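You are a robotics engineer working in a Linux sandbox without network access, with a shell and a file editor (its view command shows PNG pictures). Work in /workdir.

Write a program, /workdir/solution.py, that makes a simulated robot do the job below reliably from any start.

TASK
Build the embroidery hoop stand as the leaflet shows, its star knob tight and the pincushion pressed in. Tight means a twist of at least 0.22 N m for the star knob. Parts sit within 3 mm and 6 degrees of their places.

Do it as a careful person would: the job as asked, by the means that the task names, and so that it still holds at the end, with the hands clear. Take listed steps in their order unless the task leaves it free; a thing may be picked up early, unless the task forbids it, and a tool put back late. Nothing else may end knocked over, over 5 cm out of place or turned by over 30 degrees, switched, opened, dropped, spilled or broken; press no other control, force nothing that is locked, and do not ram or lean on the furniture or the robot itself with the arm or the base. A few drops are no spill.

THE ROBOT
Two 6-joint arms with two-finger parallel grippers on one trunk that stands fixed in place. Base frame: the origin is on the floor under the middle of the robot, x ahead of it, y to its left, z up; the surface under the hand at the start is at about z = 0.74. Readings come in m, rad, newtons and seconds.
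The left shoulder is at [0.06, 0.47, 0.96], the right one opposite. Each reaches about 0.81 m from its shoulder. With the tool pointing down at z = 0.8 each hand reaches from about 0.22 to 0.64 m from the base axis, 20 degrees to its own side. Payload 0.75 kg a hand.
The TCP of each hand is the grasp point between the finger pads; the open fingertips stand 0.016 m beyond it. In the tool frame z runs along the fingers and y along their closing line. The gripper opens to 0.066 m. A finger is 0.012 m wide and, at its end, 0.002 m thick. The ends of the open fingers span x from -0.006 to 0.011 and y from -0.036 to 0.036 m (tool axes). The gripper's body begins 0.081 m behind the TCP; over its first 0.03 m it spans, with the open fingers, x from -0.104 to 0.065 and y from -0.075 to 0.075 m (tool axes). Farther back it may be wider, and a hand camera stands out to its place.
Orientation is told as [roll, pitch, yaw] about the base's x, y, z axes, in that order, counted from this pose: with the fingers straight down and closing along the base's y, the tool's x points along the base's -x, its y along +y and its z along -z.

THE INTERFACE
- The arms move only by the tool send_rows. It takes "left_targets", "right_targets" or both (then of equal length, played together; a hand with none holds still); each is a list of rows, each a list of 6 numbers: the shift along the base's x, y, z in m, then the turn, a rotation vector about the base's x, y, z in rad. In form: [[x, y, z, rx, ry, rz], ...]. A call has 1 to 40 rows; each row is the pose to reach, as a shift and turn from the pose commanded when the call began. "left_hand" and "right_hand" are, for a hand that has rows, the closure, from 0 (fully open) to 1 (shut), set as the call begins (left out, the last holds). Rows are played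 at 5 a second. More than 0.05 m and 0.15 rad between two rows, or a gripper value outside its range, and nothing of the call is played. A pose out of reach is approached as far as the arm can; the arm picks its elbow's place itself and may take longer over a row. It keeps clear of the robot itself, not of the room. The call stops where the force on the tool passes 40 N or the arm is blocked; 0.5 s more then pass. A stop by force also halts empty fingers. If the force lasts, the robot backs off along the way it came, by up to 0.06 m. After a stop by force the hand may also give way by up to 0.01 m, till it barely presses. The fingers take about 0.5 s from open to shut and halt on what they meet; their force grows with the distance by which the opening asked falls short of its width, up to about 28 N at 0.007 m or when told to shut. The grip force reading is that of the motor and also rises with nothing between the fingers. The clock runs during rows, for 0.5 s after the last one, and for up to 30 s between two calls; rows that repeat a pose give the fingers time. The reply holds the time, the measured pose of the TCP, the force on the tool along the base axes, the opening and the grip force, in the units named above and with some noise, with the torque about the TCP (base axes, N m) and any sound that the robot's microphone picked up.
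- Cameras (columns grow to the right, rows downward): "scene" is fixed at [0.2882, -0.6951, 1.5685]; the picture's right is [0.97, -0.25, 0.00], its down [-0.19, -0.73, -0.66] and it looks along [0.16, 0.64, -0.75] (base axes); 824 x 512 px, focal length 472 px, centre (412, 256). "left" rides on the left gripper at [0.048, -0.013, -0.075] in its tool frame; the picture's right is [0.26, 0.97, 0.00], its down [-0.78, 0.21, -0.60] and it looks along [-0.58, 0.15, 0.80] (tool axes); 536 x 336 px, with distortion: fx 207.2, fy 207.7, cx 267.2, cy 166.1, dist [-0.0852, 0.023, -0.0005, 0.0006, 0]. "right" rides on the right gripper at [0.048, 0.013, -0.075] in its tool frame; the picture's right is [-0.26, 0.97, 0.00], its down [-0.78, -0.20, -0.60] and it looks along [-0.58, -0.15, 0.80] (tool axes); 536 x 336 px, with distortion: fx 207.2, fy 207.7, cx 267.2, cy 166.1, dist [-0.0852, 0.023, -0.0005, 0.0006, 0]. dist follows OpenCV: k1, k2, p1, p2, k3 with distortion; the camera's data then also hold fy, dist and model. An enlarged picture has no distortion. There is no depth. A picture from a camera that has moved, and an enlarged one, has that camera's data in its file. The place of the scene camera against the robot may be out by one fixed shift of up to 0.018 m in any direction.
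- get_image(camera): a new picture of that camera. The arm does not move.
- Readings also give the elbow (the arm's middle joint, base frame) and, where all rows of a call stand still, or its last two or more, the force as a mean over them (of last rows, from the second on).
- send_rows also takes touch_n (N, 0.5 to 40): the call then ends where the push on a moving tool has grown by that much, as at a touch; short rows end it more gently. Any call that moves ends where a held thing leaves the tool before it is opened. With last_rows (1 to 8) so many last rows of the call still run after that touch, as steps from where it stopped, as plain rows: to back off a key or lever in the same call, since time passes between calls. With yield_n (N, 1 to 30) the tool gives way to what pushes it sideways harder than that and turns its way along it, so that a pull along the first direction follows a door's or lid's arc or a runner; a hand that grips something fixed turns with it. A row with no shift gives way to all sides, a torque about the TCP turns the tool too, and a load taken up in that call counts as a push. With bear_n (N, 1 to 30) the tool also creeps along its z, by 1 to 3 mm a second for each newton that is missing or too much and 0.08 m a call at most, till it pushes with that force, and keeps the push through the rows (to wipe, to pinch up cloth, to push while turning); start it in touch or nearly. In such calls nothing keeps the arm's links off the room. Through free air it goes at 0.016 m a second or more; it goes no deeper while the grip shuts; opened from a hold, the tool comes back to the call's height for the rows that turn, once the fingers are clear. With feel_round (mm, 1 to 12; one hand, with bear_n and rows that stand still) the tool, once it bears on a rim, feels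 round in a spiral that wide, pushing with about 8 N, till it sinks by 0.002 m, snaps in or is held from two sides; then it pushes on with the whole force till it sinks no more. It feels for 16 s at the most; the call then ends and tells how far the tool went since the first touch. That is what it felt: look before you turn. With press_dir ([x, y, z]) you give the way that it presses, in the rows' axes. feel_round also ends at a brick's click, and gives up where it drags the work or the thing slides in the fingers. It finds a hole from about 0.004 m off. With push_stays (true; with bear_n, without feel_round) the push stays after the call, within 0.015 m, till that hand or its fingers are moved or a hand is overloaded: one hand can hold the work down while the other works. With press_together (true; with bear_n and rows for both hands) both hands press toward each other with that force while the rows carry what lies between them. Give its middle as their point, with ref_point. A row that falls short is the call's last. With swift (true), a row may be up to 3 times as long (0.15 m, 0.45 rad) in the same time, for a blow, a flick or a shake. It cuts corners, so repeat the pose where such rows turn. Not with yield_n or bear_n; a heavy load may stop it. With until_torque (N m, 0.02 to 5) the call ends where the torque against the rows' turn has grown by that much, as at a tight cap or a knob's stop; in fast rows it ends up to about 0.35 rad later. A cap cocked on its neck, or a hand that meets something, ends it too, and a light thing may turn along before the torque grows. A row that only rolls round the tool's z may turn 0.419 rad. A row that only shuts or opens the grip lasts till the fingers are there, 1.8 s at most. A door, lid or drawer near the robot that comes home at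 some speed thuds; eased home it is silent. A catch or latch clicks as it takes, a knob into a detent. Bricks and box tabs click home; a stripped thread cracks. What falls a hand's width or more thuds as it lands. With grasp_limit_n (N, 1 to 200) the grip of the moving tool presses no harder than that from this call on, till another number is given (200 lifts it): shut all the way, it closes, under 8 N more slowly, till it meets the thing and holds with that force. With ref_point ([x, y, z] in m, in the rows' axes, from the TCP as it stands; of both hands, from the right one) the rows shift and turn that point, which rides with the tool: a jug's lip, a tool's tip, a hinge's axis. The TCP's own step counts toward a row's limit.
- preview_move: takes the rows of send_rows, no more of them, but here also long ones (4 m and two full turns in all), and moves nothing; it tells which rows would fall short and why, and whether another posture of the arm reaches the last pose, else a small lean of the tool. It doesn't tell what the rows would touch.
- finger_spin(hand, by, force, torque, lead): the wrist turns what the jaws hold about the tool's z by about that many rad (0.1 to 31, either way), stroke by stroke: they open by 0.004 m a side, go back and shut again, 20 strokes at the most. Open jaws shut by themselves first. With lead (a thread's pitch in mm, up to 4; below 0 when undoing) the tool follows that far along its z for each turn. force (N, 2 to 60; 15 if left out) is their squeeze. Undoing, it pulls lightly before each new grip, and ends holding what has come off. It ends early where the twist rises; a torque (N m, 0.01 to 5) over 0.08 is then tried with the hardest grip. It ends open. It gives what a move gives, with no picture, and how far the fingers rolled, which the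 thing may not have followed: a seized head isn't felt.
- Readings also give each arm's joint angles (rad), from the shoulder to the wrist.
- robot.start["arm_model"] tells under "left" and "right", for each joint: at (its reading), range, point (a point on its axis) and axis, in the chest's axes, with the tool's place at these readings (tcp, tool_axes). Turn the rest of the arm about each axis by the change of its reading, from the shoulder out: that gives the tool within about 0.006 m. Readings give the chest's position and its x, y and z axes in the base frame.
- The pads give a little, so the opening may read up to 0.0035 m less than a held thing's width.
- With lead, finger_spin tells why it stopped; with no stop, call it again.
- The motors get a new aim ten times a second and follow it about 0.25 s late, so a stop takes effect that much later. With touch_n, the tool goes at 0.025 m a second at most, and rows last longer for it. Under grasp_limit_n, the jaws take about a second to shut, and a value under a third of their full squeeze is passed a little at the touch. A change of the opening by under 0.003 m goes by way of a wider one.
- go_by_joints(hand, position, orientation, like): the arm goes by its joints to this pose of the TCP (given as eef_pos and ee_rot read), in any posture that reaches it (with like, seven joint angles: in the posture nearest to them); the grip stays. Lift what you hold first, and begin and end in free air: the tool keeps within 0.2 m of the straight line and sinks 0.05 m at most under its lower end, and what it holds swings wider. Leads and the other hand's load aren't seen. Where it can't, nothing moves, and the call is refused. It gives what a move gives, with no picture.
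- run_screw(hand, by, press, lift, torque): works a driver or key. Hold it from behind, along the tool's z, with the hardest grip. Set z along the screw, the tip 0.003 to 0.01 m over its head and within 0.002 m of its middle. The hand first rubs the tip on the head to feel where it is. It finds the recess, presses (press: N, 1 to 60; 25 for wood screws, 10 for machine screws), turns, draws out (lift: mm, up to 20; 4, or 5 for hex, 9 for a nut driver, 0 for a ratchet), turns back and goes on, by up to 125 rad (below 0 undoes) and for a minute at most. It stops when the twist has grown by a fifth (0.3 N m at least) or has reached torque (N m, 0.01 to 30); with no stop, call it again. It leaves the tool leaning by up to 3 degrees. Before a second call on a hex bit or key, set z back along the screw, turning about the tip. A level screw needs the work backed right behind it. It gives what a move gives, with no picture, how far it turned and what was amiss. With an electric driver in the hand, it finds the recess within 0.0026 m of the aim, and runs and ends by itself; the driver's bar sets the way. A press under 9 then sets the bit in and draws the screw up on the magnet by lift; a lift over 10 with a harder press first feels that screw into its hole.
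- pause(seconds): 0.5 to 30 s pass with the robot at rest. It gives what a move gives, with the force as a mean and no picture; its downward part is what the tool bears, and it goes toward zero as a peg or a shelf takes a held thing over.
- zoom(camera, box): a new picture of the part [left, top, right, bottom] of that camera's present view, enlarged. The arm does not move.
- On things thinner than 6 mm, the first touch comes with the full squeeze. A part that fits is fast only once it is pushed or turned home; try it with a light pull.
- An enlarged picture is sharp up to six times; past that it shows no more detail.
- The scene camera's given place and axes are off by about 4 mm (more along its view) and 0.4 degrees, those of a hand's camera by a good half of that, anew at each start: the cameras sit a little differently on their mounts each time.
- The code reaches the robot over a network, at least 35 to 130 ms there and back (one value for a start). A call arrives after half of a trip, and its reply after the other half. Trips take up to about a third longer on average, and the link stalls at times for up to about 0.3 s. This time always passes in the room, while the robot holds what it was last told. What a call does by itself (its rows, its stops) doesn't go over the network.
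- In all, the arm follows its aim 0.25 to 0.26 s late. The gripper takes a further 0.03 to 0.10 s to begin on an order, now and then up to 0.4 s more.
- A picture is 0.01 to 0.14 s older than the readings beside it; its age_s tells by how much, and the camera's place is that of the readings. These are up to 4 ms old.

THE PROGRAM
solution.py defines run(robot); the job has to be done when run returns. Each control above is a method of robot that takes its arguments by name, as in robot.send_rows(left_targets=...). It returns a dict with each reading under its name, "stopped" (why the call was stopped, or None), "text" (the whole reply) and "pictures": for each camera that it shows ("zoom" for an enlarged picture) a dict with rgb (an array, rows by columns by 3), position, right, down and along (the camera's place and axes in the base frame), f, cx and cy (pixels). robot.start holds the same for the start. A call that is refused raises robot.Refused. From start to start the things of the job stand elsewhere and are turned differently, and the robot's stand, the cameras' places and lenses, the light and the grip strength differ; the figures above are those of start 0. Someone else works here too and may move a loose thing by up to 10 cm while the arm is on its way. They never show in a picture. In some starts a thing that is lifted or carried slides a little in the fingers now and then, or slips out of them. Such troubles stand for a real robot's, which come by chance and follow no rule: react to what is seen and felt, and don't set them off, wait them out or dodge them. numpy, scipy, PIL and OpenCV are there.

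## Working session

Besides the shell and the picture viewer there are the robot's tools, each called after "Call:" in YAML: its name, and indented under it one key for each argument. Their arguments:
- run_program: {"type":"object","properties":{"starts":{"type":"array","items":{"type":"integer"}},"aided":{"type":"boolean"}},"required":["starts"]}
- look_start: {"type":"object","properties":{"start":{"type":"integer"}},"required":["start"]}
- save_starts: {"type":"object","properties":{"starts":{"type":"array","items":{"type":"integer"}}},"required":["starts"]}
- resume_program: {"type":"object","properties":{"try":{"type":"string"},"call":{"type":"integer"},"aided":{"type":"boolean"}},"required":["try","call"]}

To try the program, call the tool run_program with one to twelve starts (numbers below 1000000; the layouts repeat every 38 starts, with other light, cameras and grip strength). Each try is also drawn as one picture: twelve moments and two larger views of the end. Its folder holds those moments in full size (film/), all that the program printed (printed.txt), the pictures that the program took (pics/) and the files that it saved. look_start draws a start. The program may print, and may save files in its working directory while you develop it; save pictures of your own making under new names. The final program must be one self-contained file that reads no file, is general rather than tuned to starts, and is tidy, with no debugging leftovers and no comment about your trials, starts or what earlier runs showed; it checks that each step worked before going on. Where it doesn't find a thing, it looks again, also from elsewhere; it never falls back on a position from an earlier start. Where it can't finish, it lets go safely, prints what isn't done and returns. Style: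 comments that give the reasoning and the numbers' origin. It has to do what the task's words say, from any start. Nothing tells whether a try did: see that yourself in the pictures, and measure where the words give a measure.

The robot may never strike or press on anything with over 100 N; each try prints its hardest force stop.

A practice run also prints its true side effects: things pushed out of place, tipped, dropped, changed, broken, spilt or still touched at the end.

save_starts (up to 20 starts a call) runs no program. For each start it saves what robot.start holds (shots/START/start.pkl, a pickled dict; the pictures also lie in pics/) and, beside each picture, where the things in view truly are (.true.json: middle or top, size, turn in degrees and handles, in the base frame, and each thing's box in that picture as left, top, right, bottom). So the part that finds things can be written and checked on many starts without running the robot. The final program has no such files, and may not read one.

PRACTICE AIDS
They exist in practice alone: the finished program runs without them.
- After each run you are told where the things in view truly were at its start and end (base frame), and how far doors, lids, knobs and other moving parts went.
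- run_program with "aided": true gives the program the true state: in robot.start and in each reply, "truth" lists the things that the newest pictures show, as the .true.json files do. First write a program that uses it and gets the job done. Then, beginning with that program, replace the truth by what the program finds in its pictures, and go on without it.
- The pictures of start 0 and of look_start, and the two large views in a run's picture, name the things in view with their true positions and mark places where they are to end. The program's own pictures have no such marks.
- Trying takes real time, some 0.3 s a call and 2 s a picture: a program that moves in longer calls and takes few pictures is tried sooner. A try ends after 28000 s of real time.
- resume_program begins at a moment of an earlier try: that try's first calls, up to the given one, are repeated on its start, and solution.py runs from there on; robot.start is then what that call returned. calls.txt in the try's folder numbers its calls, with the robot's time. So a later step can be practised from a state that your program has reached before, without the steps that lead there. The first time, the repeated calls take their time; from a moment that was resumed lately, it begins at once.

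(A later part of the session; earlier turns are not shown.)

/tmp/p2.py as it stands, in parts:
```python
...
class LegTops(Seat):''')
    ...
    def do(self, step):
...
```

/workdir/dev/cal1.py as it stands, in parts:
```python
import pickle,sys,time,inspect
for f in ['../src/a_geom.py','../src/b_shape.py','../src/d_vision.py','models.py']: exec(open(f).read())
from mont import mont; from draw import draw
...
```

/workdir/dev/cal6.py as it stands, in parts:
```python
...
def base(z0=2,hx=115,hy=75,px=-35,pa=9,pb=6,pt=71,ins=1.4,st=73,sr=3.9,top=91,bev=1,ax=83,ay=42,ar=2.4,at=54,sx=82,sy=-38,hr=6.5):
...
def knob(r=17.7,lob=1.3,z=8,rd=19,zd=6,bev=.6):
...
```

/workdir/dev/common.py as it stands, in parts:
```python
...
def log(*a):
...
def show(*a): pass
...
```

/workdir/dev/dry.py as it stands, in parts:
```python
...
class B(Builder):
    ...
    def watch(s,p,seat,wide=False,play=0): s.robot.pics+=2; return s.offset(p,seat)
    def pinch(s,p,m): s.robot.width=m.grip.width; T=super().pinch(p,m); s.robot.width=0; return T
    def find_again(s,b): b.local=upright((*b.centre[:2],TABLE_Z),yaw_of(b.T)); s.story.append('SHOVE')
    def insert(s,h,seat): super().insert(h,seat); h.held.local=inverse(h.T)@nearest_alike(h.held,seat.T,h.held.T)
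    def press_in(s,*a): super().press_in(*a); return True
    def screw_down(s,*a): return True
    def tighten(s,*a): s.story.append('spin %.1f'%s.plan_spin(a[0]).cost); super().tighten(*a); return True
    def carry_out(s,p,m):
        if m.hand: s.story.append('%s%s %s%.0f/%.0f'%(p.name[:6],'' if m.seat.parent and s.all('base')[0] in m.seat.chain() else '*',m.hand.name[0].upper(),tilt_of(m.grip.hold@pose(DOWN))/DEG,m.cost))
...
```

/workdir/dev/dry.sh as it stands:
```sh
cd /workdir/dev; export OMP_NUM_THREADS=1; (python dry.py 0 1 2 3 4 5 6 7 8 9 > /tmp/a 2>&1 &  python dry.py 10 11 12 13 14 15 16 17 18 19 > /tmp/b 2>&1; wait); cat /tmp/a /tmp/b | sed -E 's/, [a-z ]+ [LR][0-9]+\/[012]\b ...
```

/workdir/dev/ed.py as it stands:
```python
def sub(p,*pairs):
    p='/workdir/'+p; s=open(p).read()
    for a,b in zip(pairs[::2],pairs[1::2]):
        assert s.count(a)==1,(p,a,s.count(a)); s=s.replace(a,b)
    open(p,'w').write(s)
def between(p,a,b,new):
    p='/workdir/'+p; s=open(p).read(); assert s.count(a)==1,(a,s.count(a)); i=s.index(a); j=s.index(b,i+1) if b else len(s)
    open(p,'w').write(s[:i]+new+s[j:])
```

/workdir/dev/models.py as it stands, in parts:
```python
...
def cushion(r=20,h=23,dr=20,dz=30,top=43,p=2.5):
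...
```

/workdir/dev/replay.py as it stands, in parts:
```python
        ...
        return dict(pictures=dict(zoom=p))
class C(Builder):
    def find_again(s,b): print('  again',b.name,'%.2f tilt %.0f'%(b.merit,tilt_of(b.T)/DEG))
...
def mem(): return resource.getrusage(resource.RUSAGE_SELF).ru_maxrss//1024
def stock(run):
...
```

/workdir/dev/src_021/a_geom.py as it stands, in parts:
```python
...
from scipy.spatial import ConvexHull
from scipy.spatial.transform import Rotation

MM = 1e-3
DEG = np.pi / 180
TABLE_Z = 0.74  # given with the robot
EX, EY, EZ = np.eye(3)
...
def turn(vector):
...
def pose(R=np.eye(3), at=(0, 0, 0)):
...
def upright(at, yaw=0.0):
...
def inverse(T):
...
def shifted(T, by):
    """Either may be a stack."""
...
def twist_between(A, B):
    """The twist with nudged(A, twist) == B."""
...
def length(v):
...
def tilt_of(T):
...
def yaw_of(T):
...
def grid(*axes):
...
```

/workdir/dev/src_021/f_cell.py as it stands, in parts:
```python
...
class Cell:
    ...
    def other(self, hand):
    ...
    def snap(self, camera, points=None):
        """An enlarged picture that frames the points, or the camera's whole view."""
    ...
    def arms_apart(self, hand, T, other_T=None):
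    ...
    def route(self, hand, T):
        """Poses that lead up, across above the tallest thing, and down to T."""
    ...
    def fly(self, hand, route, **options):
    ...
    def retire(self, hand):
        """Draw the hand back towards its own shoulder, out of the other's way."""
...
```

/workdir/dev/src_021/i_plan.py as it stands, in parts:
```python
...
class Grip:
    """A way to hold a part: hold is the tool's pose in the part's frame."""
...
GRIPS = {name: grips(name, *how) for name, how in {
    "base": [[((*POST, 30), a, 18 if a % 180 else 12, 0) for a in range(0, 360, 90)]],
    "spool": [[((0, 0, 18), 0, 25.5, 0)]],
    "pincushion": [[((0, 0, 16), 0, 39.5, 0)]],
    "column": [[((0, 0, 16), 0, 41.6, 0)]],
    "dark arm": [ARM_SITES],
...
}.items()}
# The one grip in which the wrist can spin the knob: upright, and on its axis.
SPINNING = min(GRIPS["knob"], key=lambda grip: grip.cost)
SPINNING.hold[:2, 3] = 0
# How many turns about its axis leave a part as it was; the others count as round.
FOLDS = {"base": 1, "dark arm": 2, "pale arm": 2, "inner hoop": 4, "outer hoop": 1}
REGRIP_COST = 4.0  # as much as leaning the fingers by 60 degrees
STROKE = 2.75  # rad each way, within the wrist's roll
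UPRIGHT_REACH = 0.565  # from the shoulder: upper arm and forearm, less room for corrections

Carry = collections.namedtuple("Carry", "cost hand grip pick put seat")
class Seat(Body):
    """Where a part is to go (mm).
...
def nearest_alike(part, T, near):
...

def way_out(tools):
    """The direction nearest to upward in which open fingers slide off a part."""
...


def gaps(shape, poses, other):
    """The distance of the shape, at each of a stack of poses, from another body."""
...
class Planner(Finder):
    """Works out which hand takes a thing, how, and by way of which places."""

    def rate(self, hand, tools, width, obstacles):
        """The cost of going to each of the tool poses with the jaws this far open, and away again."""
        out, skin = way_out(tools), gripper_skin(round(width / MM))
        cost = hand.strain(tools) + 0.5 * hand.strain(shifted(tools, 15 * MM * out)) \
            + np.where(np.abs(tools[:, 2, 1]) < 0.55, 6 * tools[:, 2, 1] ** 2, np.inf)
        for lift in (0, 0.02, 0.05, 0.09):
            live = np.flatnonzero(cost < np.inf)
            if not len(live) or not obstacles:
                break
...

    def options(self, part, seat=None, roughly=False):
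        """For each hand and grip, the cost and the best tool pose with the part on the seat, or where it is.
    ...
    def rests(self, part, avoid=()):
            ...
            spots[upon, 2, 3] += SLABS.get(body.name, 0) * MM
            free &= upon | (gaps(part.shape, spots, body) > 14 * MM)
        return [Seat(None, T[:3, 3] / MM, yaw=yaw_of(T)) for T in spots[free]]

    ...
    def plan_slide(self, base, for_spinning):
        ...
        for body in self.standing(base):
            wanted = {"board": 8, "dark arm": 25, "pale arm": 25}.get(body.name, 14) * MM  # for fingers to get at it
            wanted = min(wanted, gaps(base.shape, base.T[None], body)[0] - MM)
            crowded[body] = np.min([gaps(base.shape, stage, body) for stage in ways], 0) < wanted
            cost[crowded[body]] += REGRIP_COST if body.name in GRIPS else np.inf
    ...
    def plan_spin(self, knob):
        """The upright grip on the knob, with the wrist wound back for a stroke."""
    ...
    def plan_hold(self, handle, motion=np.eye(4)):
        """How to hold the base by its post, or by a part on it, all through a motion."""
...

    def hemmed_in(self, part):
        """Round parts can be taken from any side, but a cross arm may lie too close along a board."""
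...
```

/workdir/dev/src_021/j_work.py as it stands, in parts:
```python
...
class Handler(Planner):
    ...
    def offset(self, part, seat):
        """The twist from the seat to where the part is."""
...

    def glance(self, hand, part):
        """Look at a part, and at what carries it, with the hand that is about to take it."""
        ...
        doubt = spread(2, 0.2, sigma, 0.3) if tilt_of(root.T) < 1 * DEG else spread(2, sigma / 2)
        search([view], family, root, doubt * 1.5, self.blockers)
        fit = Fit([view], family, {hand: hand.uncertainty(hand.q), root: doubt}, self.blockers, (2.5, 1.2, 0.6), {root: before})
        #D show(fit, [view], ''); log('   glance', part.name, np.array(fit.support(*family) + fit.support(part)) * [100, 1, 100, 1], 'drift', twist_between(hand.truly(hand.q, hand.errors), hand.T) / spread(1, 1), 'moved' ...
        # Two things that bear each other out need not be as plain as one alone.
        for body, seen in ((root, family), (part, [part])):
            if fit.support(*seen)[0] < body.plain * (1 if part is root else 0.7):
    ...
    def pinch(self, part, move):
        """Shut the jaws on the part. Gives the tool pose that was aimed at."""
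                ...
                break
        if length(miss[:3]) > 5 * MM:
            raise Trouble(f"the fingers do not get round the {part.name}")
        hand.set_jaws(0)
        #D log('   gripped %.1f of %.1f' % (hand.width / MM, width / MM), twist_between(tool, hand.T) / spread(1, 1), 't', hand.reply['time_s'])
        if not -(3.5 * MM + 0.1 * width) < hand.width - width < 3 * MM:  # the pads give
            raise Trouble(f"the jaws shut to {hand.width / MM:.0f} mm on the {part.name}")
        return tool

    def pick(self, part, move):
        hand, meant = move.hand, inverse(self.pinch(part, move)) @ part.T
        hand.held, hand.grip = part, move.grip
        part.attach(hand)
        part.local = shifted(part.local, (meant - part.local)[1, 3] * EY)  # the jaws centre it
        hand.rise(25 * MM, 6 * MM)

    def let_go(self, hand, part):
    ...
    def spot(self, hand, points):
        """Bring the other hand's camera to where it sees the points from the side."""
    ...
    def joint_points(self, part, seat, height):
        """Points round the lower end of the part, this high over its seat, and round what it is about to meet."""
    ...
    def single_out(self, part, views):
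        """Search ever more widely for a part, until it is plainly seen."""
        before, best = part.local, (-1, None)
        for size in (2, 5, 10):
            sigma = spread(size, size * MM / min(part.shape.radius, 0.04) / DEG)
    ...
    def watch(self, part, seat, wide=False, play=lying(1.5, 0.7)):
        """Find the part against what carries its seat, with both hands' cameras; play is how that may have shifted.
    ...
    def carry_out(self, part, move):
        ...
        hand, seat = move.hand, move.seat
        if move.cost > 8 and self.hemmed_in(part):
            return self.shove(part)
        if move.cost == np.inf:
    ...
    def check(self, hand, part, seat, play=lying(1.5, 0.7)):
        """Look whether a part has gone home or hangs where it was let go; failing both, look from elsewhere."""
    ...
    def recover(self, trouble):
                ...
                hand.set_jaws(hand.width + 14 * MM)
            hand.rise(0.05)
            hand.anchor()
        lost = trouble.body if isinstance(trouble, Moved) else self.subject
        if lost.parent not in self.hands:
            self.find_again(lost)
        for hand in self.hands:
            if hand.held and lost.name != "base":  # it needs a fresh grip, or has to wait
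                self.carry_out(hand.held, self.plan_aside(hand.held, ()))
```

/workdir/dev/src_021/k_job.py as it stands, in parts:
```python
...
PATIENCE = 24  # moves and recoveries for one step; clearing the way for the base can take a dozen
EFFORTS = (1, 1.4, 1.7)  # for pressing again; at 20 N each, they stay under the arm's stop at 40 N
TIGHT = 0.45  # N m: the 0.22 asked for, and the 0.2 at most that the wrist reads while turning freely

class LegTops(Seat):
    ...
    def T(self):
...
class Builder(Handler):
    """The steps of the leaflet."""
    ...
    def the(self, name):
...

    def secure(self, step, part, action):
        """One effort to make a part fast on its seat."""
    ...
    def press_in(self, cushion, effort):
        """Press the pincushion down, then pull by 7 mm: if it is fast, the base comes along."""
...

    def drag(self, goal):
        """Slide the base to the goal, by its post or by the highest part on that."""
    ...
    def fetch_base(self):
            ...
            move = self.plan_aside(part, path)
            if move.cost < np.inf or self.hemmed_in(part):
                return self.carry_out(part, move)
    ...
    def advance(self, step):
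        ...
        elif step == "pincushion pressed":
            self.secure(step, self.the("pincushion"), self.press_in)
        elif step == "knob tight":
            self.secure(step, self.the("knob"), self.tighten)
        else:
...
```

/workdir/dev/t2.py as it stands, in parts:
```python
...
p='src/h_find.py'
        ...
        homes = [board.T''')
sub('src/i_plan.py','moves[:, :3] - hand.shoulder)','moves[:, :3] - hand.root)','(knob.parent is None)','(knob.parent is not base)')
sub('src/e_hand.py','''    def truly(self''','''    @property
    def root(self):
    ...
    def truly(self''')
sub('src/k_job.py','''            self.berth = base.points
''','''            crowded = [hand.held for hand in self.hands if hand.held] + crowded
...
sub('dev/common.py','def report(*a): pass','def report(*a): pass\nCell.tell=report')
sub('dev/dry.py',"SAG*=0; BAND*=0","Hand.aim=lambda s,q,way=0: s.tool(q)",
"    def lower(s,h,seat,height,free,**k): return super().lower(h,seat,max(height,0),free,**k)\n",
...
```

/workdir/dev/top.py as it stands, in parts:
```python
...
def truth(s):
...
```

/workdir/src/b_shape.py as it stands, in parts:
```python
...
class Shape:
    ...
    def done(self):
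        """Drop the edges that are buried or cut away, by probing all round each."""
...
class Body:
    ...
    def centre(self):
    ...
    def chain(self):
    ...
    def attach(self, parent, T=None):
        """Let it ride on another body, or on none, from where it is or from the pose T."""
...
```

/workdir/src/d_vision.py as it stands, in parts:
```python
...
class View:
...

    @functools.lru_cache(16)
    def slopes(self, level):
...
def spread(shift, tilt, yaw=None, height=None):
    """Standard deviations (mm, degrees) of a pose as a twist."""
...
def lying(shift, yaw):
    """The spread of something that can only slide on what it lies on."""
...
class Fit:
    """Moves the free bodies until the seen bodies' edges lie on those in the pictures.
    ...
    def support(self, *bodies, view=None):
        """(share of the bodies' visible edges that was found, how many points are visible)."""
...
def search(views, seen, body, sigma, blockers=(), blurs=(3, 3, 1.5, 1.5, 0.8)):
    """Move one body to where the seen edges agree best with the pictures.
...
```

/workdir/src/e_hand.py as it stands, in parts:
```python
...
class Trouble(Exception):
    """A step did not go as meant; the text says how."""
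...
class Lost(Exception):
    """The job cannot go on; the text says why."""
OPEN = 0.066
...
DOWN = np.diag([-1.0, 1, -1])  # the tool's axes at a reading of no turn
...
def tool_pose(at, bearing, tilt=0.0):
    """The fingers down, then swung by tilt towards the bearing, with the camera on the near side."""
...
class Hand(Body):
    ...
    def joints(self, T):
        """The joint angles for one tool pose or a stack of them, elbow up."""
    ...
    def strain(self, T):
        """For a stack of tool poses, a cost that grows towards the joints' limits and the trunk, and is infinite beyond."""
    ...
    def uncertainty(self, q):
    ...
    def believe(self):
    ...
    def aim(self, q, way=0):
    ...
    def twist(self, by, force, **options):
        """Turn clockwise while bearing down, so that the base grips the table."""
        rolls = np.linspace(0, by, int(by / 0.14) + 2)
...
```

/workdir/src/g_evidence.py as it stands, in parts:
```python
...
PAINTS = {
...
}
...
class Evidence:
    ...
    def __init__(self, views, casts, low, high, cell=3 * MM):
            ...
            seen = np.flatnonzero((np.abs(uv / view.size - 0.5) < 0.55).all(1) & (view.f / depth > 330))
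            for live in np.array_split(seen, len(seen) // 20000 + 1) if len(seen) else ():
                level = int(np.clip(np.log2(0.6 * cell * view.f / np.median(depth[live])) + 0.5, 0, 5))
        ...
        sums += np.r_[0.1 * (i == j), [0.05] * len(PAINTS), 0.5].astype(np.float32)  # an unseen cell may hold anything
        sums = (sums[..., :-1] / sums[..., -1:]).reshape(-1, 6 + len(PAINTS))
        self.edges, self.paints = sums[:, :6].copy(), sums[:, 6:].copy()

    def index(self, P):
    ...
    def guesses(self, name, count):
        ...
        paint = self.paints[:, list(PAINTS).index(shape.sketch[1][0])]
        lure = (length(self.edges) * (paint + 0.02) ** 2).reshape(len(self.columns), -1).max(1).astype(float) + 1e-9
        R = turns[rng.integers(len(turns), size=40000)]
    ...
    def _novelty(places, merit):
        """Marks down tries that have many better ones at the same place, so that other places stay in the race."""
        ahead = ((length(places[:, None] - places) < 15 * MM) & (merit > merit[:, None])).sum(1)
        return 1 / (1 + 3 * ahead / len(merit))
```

```bash
cd /workdir/dev; python - <<'E'
from ed import *
sub('dev/replay.py','class C(Builder):','Hand.drive=lambda s,path,**o: s.send([s.aim(q) for q in path],**o)\nclass C(Builder):')
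sub('src/i_plan.py',
'''STROKE = 2.75''','''ELBOW_ROOM = {"board": 8, "dark arm": 25, "pale arm": 25}  # mm beside the base; fingers get at the others with 14
STROKE = 2.75''',
'''    """Works out which hand takes a thing, how, and by way of which places."""
''','''    """Works out which hand takes a thing, how, and by way of which places."""

    def __init__(self, robot):
        super().__init__(robot)
        self.fumbles = []  # tool poses at which a grip has failed
''',
'''            + np.where(np.abs(tools[:, 2, 1]) < 0.55, 6 * tools[:, 2, 1] ** 2, np.inf)
''','''            + np.where(np.abs(tools[:, 2, 1]) < 0.55, 6 * tools[:, 2, 1] ** 2, np.inf)
        for fumble in self.fumbles:  # rather try 20 degrees or 25 mm from there
            cost += 1.5 * np.exp(-(((tools - fumble) * [2, 2, 2, 40]) ** 2).sum((1, 2)))
''',
'''            free &= upon | (gaps(part.shape, spots, body) > 14 * MM)
''','''            free &= upon | (gaps(part.shape, spots, body) > (ELBOW_ROOM.get(part.name, 14) + 5 if body in avoid else 14) * MM)
''',
'''            wanted = {"board": 8, "dark arm": 25, "pale arm": 25}.get(body.name, 14) * MM  # for fingers to get at it
            wanted = min(wanted, gaps(base.shape, base.T[None], body)[0] - MM)
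''','''            wanted = min(ELBOW_ROOM.get(body.name, 14) * MM, gaps(base.shape, base.T[None], body)[0] - MM)
''',
'''    def hemmed_in(self, part):''','''    def plan_turnover(self, part):
        """The carries of one hand that lifts an overturned part by its foot, and of the other that takes it by its top."""
        kit, flip = GRIPS[part.name], pose(turn(EX * np.pi), 2 * part.shape.centre[2] * EZ)
        overturned, straight = Seat(part, 0), min(kit, key=lambda grip: grip.cost)
        overturned.local = flip
        costs, picks = self.options(part, overturned)
        # The second hand takes an arm at its other end, and a round part across the first hand's jaws.
        facing = inverse(straight.hold) @ upright(0, np.pi if part.name in FOLDS else np.pi / 2) @ flip
        best = Carry(np.inf, *[None] * 5), None
        for h, (giver, taker) in enumerate((self.hands, self.hands[::-1])):
            places = grid([0.34, 0.42], [1.04, 1.12, 1.2], range(30, 121, 30), (60, 75, 90), range(0, 360, 45))
            takes = np.array([tool_pose((x, 0, z), np.sign(giver.shoulder[1]) * bearing * DEG, tilt * DEG) @ upright(0, roll * DEG)
                              for x, z, bearing, tilt, roll in places])
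            taking = taker.strain(takes) + taker.strain(takes @ BACK_OFF)
            for g in np.flatnonzero(costs[h] < np.inf):
                offers = takes @ facing @ kit[g].hold
                cost = costs[h, g] + kit[g].cost + taking + giver.strain(offers) + giver.strain(offers @ BACK_OFF)
                i = cost.argmin()
                if cost[i] < best[0].cost:
                    best = Carry(cost[i], giver, kit[g], picks[h, g], offers[i], None), Carry(0, taker, straight, takes[i], None, None)
        if best[1] is None:
            raise Lost(f"no hand gets at the overturned {part.name}")
        return best

    def hemmed_in(self, part):''',
'''UPRIGHT_REACH =''','''BACK_OFF = pose(at=-0.06 * EZ)  # takes one hand's fingers clear of the other's
UPRIGHT_REACH =''',
'''# The one grip in which the wrist can spin the knob: upright, and on its axis.
SPINNING = min(GRIPS["knob"], key=lambda grip: grip.cost)
SPINNING.hold[:2, 3] = 0
''','''# The one grip in which the wrist can spin the knob: upright, and on its axis.
SPINNING = Grip(np.array([0, 0, 8]), 0, 37, 0)
SPINNING.hold[:2, 3] = 0
''')

sub('src/j_work.py',
'''        search([view], family, root, doubt * 1.5, self.blockers)
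        fit = Fit([view], family, {hand: hand.uncertainty(hand.q), root: doubt}, self.blockers, (2.5, 1.2, 0.6), {root: before})
''','''        search([view], family, root, doubt * 1.5, self.blockers)
        if part is not root:
            self.find_lobes(part, [view])
        fit = Fit([view], family, {hand: hand.uncertainty(hand.q), root: doubt}, self.blockers, (2.5, 1.2, 0.6), {root: before})
''',
'''    def glance(self, hand, part):''','''    def find_lobes(self, part, views):
        """If the part is the knob, turn it to where its five lobes are seen."""
        before = part.local

        def share(local):
            part.local = local
            return Fit(views, [part], {part: spread(1, 0.3, 2)}, self.blockers, (2.5, 1.2, 0.8)).support(part)[0]

        if part.name == "knob":
            part.local = max((before @ upright(0, yaw * DEG) for yaw in range(0, 72, 8)), key=share)

    def glance(self, hand, part):''',
'''        if length(miss[:3]) > 5 * MM:
            raise Trouble(f"the fingers do not get round the {part.name}")
        hand.set_jaws(0)
        #D log('   gripped %.1f of %.1f' % (hand.width / MM, width / MM), twist_between(tool, hand.T) / spread(1, 1), 't', hand.reply['time_s'])
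        if not -(3.5 * MM + 0.1 * width) < hand.width - width < 3 * MM:  # the pads give
            raise Trouble(f"the jaws shut to {hand.width / MM:.0f} mm on the {part.name}")
        return tool
''','''        self.shut(part, move, tool)
        return tool

    def shut(self, part, move, tool):
        hand, width = move.hand, move.grip.width
        self.fumbles.append(tool)
        if length((hand.T - tool)[:3, 3]) > 5 * MM:
            raise Trouble(f"the fingers do not get round the {part.name}")
        hand.set_jaws(0)
        #D log('   gripped %.1f of %.1f' % (hand.width / MM, width / MM), twist_between(tool, hand.T) / spread(1, 1), 't', hand.reply['time_s'])
        if not -(3.5 * MM + 0.1 * width) < hand.width - width < 3 * MM:  # the pads give
            raise Trouble(f"the jaws shut to {hand.width / MM:.0f} mm on the {part.name}")
        self.fumbles.pop()
''',
'''        hand, meant = move.hand, inverse(self.pinch(part, move)) @ part.T
        hand.held, hand.grip = part, move.grip
        part.attach(hand)
        part.local = shifted(part.local, (meant - part.local)[1, 3] * EY)  # the jaws centre it
        hand.rise(25 * MM, 6 * MM)
''','''        self.hold(part, move, self.pinch(part, move))
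        move.hand.rise(25 * MM, 6 * MM)

    def hold(self, part, move, tool):
        """Let the part ride in the hand that has shut on it at about this tool pose."""
        hand, meant = move.hand, inverse(tool) @ part.T
        hand.held, hand.grip = part, move.grip
        part.attach(hand)
        part.local = shifted(part.local, (meant - part.local)[1, 3] * EY)  # the jaws centre it

    def face(self, taker, part):
        """Find a hand against the part in the other one. Against the black gripper that can fail: then the joints must do."""
        before, giver = taker.local, part.parent
        views = [self.snap(hand.camera, part.centre + 1.8 * (part.points - part.centre)) for hand in (giver, taker)]
        self.single_out(part, views[:1])
        seen, doubt = [part] + giver.tips + taker.tips, 1.5 * taker.uncertainty(taker.q)
        search(views, seen, taker, doubt, self.blockers, (6, 3, 3, 1.5, 0.8))
        fit = Fit(views, seen, {taker: doubt, part: spread(1.5, 2)}, self.blockers, (2.5, 1.2, 0.6))
        #D show(fit, views, ''); log('   face', fit.support(*seen, view=views[1]), fit.support(part), twist_between(before, taker.T) / spread(1, 1), doubt / spread(1, 1))
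        if fit.support(*seen, view=views[1])[0] < 0.35:
            taker.local = before
        taker.believe()

    def turn_over(self, part):
        """Lift a part that lies on its head, and pass it from hand to hand."""
        giving, taking = self.plan_turnover(part)
        giver, taker = giving.hand, taking.hand
        #D log('== turn over', part.name, giver.name, giving.cost, 'call', self.robot.calls, 't', self.robot.t)
        self.pick(part, giving)
        meant = giving.put @ part.local
        self.retire(taker)
        self.fly(giver, self.route(giver, giving.put))
        self.fly(taker, self.route(taker, taking.pick @ BACK_OFF), **taker.jaws(OPEN))
        self.face(taker, part)
        tool = nearest_alike(part, part.T, meant) @ inverse(meant) @ taking.pick
        taker.line(tool, 6 * MM)
        #D log('   at grip', twist_between(tool, taker.T) / spread(1, 1))
        self.shut(part, taking, tool)
        self.hold(part, taking, tool)
        giver.held = None
        giver.set_jaws(OPEN)
        giver.line(giver.T @ BACK_OFF)
        self.retire(giver)
''',
'''        before, best = part.local, (-1, None)
        for size in (2, 5, 10):''','''        self.find_lobes(part, views)
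        before, best = part.local, (-1, None)
        for size in (2, 5, 10):''',
'''        if move.cost > 8 and self.hemmed_in(part):
''','''        if move.cost > 20 and overturned(part):
            return self.turn_over(part)
        if move.cost > 8 and self.hemmed_in(part):
''',
'''            hand.rise(0.05)
            hand.anchor()
        lost = trouble.body if isinstance(trouble, Moved) else self.subject
        if lost.parent not in self.hands:
''','''            hand.anchor()
            if hand.T[2, 2] > -0.55 and hand.held is None:  # fingers that lie this flat have to draw back first
                hand.line(hand.T @ BACK_OFF)
                self.retire(hand)
            elif hand.T[2, 3] < TABLE_Z + 0.21:  # else it is above the finished stand already
                hand.rise(0.05)
        lost = trouble.body if isinstance(trouble, Moved) else self.subject.chain()[-1]
        if lost not in self.hands:
''')
sub('src/i_plan.py','''def way_out(tools):''','''def overturned(part):
    return part.parent is None and STEEPEST.get(part.name) == 180 and tilt_of(part.T) > 80 * DEG


def way_out(tools):''',
'''        overturned, straight = Seat(part, 0), min(kit, key=lambda grip: grip.cost)
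        overturned.local = flip
        costs, picks = self.options(part, overturned)''','''        inverted, straight = Seat(part, 0), min(kit, key=lambda grip: grip.cost)
        inverted.local = flip
        costs, picks = self.options(part, inverted)''')

between('src/k_job.py','    def secure(self, step, part, action):','    def drag(self, goal):','''    def press_in(self, cushion):
        """Press the pincushion down, then pull by 7 mm: if it is fast, the base comes along."""
        move, seat = self.plan_hold(cushion), self.seat("pincushion")
        hand, force = move.hand, min(PRESS + 7 * self.attempts["pincushion pressed"], 34)  # the arm stops at 40 N
        #D log('== press', force, move.cost, hand.name, 'tilt %.0f' % (tilt_of(move.grip.hold @ pose(DOWN)) / DEG), 'call', self.robot.calls, 't', self.robot.t)
        self.pinch(cushion, move)
        home, resting = hand.T, hand.q
        self.spot(hand, self.joint_points(cushion, seat, 0))
        hand.push(force)
        self.attempts["pincushion pressed"] += 1
        cushion.attach(hand, hand.T @ inverse(home) @ cushion.T)
        try:
            hand.line(shifted(home, 7 * MM * EZ), 3 * MM)
            #D log('     pulled', (hand.T - home)[:3, 3] / MM, hand.reply[hand.name + '_wrist_force'])
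            gap = self.watch(cushion, seat, wide=True, play=spread(1.5, 1, 0.7, 2))[2]
        finally:
            #D log('     base', tilt_of(self.base.T) / DEG, (self.base.T[2, 3] - TABLE_Z) / MM)
            cushion.attach(self.base, seat.T)
            self.settle(self.base)
            hand.drive([hand.q, resting])
        self.let_go(hand, cushion)
        if gap < 2 * MM:
            self.done["pincushion pressed"] = cushion

    def stroke(self, hand):
        """Turn the knob as far as the wrist goes, and tell whether it withstood that."""
        for _ in range(5):
            stopped = hand.twist(min(STROKE - hand.q[5], 2.85), BEARING, until_torque=0.3)
            #D log('     twist', stopped, 'q6 %.0f' % (hand.q[5] / MM), 'tq %.0f' % (hand.torque() * 100), 'F', hand.reply[hand.name + '_wrist_force'], (hand.T - self.the('knob').T)[:3, 3] / MM, 'w %.1f' % (hand.width / MM), 't', self.robot.t)
            if hand.width < SPINNING.width - 8 * MM:
                raise Trouble("the fingers have slid off the knob")
            # Friction can stop a stroke too, and the reading after a stop is no guide:
            # lean on the knob instead, with turns (rad) that are worth 0.6 to 1 N m.
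            for lead in (0.03, 0.04, 0.05) if stopped or hand.torque() > 0.3 else ():
                hand.twist(lead, BEARING)
                #D log('       nip', 'q6 %.0f' % (hand.q[5] / MM), 'tq %.0f' % (hand.torque() * 100), hand.reply['stopped'])
                if hand.torque() > TIGHT:
                    return True
            if hand.q[5] > STROKE - 0.5:
                break
        return False

    def tighten(self, knob):
        """One stroke on the knob, of the eight that its thread takes. It is tight if the washer is what stops it."""
        move, seat = self.plan_spin(knob), self.seat("knob tight")
        hand = move.hand
        #D log('== tighten', move.cost, hand.name, 'height %.1f' % (self.offset(knob, seat)[2] / MM), 'call', self.robot.calls, 't', self.robot.t)
        if move.cost == np.inf:
            self.berth = None
            return
        if self.arms_apart(hand, move.pick) < 0.08:  # the camera swings round with the wrist
            self.retire(self.other(hand))
        self.pinch(knob, move)
        gripped, wound = hand.T, hand.q[5]
        tight = self.stroke(hand)
        hand.drive([hand.q])
        turned = hand.q[5] - wound
        knob.attach(self.base, knob.T @ upright(-min(PITCH * turned, self.offset(knob, seat)[2]) * EZ, -turned))
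        self.base.local = shifted(self.base.T, (hand.T - gripped)[:3, 3] * [1, 1, 0])  # it creeps with the fingers
        self.let_go(hand, knob)
        if tight:
            self.spot(hand, self.joint_points(knob, seat, 0))
            if self.check(hand, knob, seat, lying(3, 4))[2] < seat.slack:
                self.done["knob tight"] = knob
            knob.attach(self.base, upright((*seat.T[:2, 3], knob.T[2, 3]), yaw_of(knob.T)))

''')
sub('src/k_job.py',
'''            self.secure(step, self.the("pincushion"), self.press_in)''','''            self.press_in(self.the("pincushion"))''',
'''            self.secure(step, self.the("knob"), self.tighten)''','''            self.tighten(self.the("knob"))''',
'''EFFORTS = (1, 1.4, 1.7)  # for pressing again; at 20 N each, they stay under the arm's stop at 40 N
''','''PRESS = 20  # N; the pincushion's peg takes about 12
BEARING = 8  # N on the knob, so that its thread catches and the base's feet grip the table
PITCH = 1.25 * MM / (2 * np.pi)  # per rad, of the stud's M8 thread
''',
'''            if move.cost < np.inf or self.hemmed_in(part):''','''            if move.cost < np.inf or overturned(part) or self.hemmed_in(part):''')
sub('src/e_hand.py','"""Turn clockwise while bearing down, so that the base grips the table."""','"""Turn clockwise while bearing down."""')
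E
export OMP_NUM_THREADS=1; cat > t3.py <<'E'
from replay import *
import common
c=stock('021_start1'); print('mem',mem()); r=c.robot
b=c.the('base'); m=b.centre-[t for t in truth(1) if 'base' in t['name']][0]['centre']; dy=yaw_of(b.T)-[t for t in truth(1) if 'base' in t['name']][0]['yaw']*DEG
b.local=upright((.448+m[0],-.072+m[1],TABLE_Z),-62*DEG+dy); c.base=b; c.the('spool').attach(b,c.seat('spool').T)
while r.shots[0][0]<=88: r.shots.pop(0); r.files.pop(0)
print(r.shots[0][0]); p=c.the('pincushion'); print(p.centre)
common.log=print
Builder.find_again(c,p); print(p.centre,tilt_of(p.T)/DEG)
g,t=c.plan_turnover(p); print(g.cost,g.hand.name,g.grip.cost,g.hand.joints(g.put),t.hand.joints(t.pick),g.put,t.pick)
E
sed -n 84,96p ../runs/021_start1/calls.txt | cut -c1-50; python t3.py 2>&1 | grep -v orient| cut -c1-200
```

```text
84 181.2 s zoom
85 181.3 s zoom
86 187.3 s send_rows
87 187.4 s zoom
88 188.4 s send_rows
89 191.0 s send_rows
90 191.8 s go_by_joints
91 192.8 s send_rows
92 195.4 s send_rows
93 196.2 s go_by_joints
94 201.6 s send_rows
95 206.9 s send_rows
96 206.9 s zoom
mem 625
Traceback (most recent call last):
  File "/workdir/dev/t3.py", line 4, in <module>
    b=c.the('base'); m=b.centre-[t for t in truth(1) if 'base' in t['name']][0]['centre']; dy=yaw_of(b.T)-[t for t in truth(1) if 'base' in t['name']][0]['yaw']*DEG
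                                            ^^^^^
NameError: name 'truth' is not defined
```

```bash
cd /workdir/dev; export OMP_NUM_THREADS=1; sed -i 's/^import common/import common\nfrom top import truth\nprint("mem0",mem())\nfor n in ("tiles","find_slabs","survey","calibrate","gather","find_parts"):\n    def w(s,*a,_f=getattr(C,n),_n=n):\n        r=_f(s,*a); print(_n,mem(),int(open("\/proc\/self\/statm").read().split()[1])\/\/256); return r\n    setattr(C,n,w)/' t3.py; python t3.py 2>&1 | grep -v orient| cut -c1-200
```

```text
mem0 94
tiles 170 171
find_slabs 432 313
survey 432 354
survey 432 374
calibrate 432 374
calibrate 432 374
gather 585 492
find_parts 595 442
calibrate 595 454
calibrate 595 454
calibrate 595 457
calibrate 595 457
mem 595
96
[ 0.43 -0.52  0.76]
  MISSING pincushion
Traceback (most recent call last):
  File "/workdir/dev/t3.py", line 15, in <module>
    Builder.find_again(c,p); print(p.centre,tilt_of(p.T)/DEG)
    ~~~~~~~~~~~~~~~~~~^^^^^
  File "/workdir/src/h_find.py", line 295, in find_again
    found = self.locate(body.name, before)
  File "/workdir/dev/replay.py", line 35, in locate
    def locate(s,n,*a): print('  MISSING',n); raise End
                                              ^^^^^^^^^
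replay.End
```

```bash
cd /workdir/dev; export OMP_NUM_THREADS=1; python - <<'E'
from ed import *
sub('src/g_evidence.py','''        sums = (sums[..., :-1] / sums[..., -1:]).reshape(-1, 6 + len(PAINTS))
        self.edges, self.paints = sums[:, :6].copy(), sums[:, 6:].copy()
''','''        sums /= sums[..., -1:].copy()
        self.edges, self.paints = np.split(sums.reshape(-1, sums.shape[2]), [6], 1)
''','len(seen) // 20000 + 1','len(seen) // 5000 + 1')
sub('src/d_vision.py','lru_cache(16)','lru_cache(12)')
sub('dev/t3.py','common.log=print','common.log=print; C.locate=Builder.locate')
E
time python t3.py 2>&1 | grep -v orient| cut -c1-200
```

```text
mem0 94
tiles 170 170
find_slabs 437 320
survey 437 337
survey 437 337
calibrate 437 344
calibrate 437 350
gather 466 466
find_parts 578 411
calibrate 578 396
calibrate 578 396
calibrate 578 458
calibrate 578 458
mem 578
96
[ 0.43 -0.52  0.76]
gather 578 458
      guess pincushion 0.026 0.09 518 paint 0.29 [ 395.64 -472.2   764.5 ] tilt 123
      guess pincushion 0.024 0.03 542 paint 0.35 [ 411.89 -499.55  763.04] tilt 141
      guess pincushion 0.024 0.31 441 paint 0.22 [ 352.79 -477.32  759.9 ] tilt 145
      guess pincushion 0.000 0.06 318 paint 0.02 [ 396.03 -462.69  760.91] tilt 4
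      guess pincushion 0.000 0.06 397 paint 0.01 [ 397.24 -475.56  742.96] tilt 51
      guess pincushion 0.000 0.02 422 paint 0.01 [ 423.03 -501.28  753.7 ] tilt 36
      guess pincushion 0.000 0.01 396 paint 0.01 [ 432.59 -515.73  763.24] tilt 1
  look_for pincushion [ 0.43 -0.52  0.76] 0.05255836267079672 5 None
gather 578 458
      guess pincushion 0.166 0.62 248 paint 0.57 [ 352.81 -477.05  757.99] tilt 180
      guess pincushion 0.095 0.62 247 paint 0.57 [ 352.78 -477.07  758.01] tilt 180
      guess pincushion 0.037 0.62 247 paint 0.56 [ 352.76 -477.06  758.  ] tilt 180
      guess pincushion 0.000 0.58 167 paint 0.01 [ 352.65 -476.99  762.91] tilt 2
      guess pincushion 0.000 0.51 165 paint 0.01 [ 352.88 -477.36  748.92] tilt 10
      guess pincushion 0.000 0.63 165 paint 0.01 [ 353.19 -476.84  755.74] tilt 8
      guess pincushion 0.000 0.02 164 paint 0.01 [ 438.29 -514.22  763.63] tilt 3
  look_for pincushion [ 0.43 -0.52  0.76] 0.17255836267079672 5 (array([ 352.81, -477.05,  757.99]), np.float64(0.7033245881446294), np.float64(179.91094020167853))
gather 578 458
      guess pincushion 0.158 0.65 194 paint 0.58 [ 352.5  -476.83  758.  ] tilt 179
      guess pincushion 0.150 0.65 194 paint 0.55 [ 352.48 -476.8   757.99] tilt 179
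      guess pincushion 0.056 0.64 194 paint 0.56 [ 352.46 -476.8   758.  ] tilt 179
      guess pincushion 0.000 0.61 136 paint 0.01 [ 351.96 -476.72  763.23] tilt 4
      guess pincushion 0.000 0.50 124 paint 0.01 [ 352.76 -477.27  748.37] tilt 11
      guess pincushion 0.000 0.66 137 paint 0.01 [ 352.67 -476.52  755.67] tilt 8
      guess pincushion 0.000 0.05 109 paint 0.01 [ 429.24 -513.92  759.96] tilt 3
  look_for pincushion [ 0.35 -0.48  0.76] 0.05255836267079672 5 (array([ 352.5 , -476.83,  758.  ]), np.float64(0.7174841708264349), np.float64(178.58242046311915))
[ 0.35 -0.48  0.76] 178.58242046311915
0.12531521877813664 right 0.0 [ 0.72  0.36  1.66  1.94  0.93 -0.57] [-0.77  0.39  1.61 -1.95  0.88  2.13] [[-1.   -0.   -0.    0.34]
 [-0.    0.    1.   -0.02]
 [-0.    1.   -0.    1.12]
 [ 0.    0.    0.    1.  ]] [[-0.    1.    0.    0.34]
 [ 0.    0.   -1.    0.  ]
 [-1.    0.   -0.    1.12]
 [ 0.    0.    0.    1.  ]]
real	0m53.433s
user	0m51.738s
sys	0m1.587s
```

```bash
cd /workdir/dev; export OMP_NUM_THREADS=1; python - <<'E'
from ed import *
sub('src/g_evidence.py','''lure = (length(self.edges) * (paint + 0.02) ** 2)''','''edge = np.sqrt(np.einsum("nk,nk->n", self.edges, self.edges))
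        lure = (edge * (paint + 0.02) ** 2)''','length(places[:, None] - places)','cdist(places, places)')
sub('src/a_geom.py','from scipy.spatial.transform','from scipy.spatial.distance import cdist\nfrom scipy.spatial.transform')
sub('dev/dry.py','''    def press_in(s,*a): super().press_in(*a); return True
    def screw_down(s,*a): return True
    def tighten(s,*a): s.story.append('spin %.1f'%s.plan_spin(a[0]).cost); super().tighten(*a); return True
''','''    def press_in(s,p): super().press_in(p); s.done['pincushion pressed']=p
    def stroke(s,h): h.twist(2.7,0); h.twist(2.7,0); return s.offset(s.the('knob'),s.seat('knob tight'))[2]<6.5*MM
    def tighten(s,*a): s.story.append('spin %.1f'%s.plan_spin(a[0]).cost); super().tighten(*a)
    def face(s,h,p): s.story.append('TURN '+p.name)
    def recover(s,t): s.story.append('TROUBLE %s'%t); raise Lost('x')
''','''    def pinch(s,p,m): s.robot.width=m.grip.width; T=super().pinch(p,m); s.robot.width=0; return T''','''    def shut(s,p,m,T): s.robot.width=m.grip.width; super().shut(p,m,T); s.robot.width=0''')
E
time sh dry.sh | sed -E 's/slide \[[^]]*\] \[[^]]*\], //g; s/, spin 0.[0-9]//g' | cut -c1-220
```

```text
0 t=649  cpu 11: dark a* L10/3
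1 t=666  cpu 10: column R45/4, pale a L80/inf, SHOVE
2 t=682  cpu 12: column* L0/1, knob* R0/3
3 t=670  cpu 10: pincus L50/10
4 t=610  cpu 7: dark a L45/3
5 t=640  cpu 8: spin 0.1
6 t=682  cpu 11: spin 0.2, leg R45/3, outer * R0/6
7 t=673  cpu 13: dark a* L0/4, pincus L50/6, outer * R0/5
8 t=641  cpu 9: spool* R0/4, leg R45/3
9 t=631  cpu 8: spin 0.2
10 t=602  cpu 10: pincus R45/4, pale a L0/3
11 t=764  cpu 14: column* R10/4, knob* R10/4, leg L45/3, leg* R10/6, leg R50/3, outer * R20/8, outer  L40/3
12 t=637  cpu 10: knob R80/14
13 t=609  cpu 8: spin 0.2
14 t=722  cpu 17: column* L0/1, washer* L10/2, knob* R0/2
15 t=703  cpu 14: pale a* L0/3, washer R40/4, outer * R0/5
16 t=693  cpu 13: washer* L0/2, knob* R20/2, column R45/4, outer  R10/3
17 t=629  cpu 8: spin 0.3
18 t=626  cpu 7: dark a L40/3
19 t=613  cpu 8: spin 0.2
real	1m48.904s
user	3m16.027s
sys	0m10.486s
```

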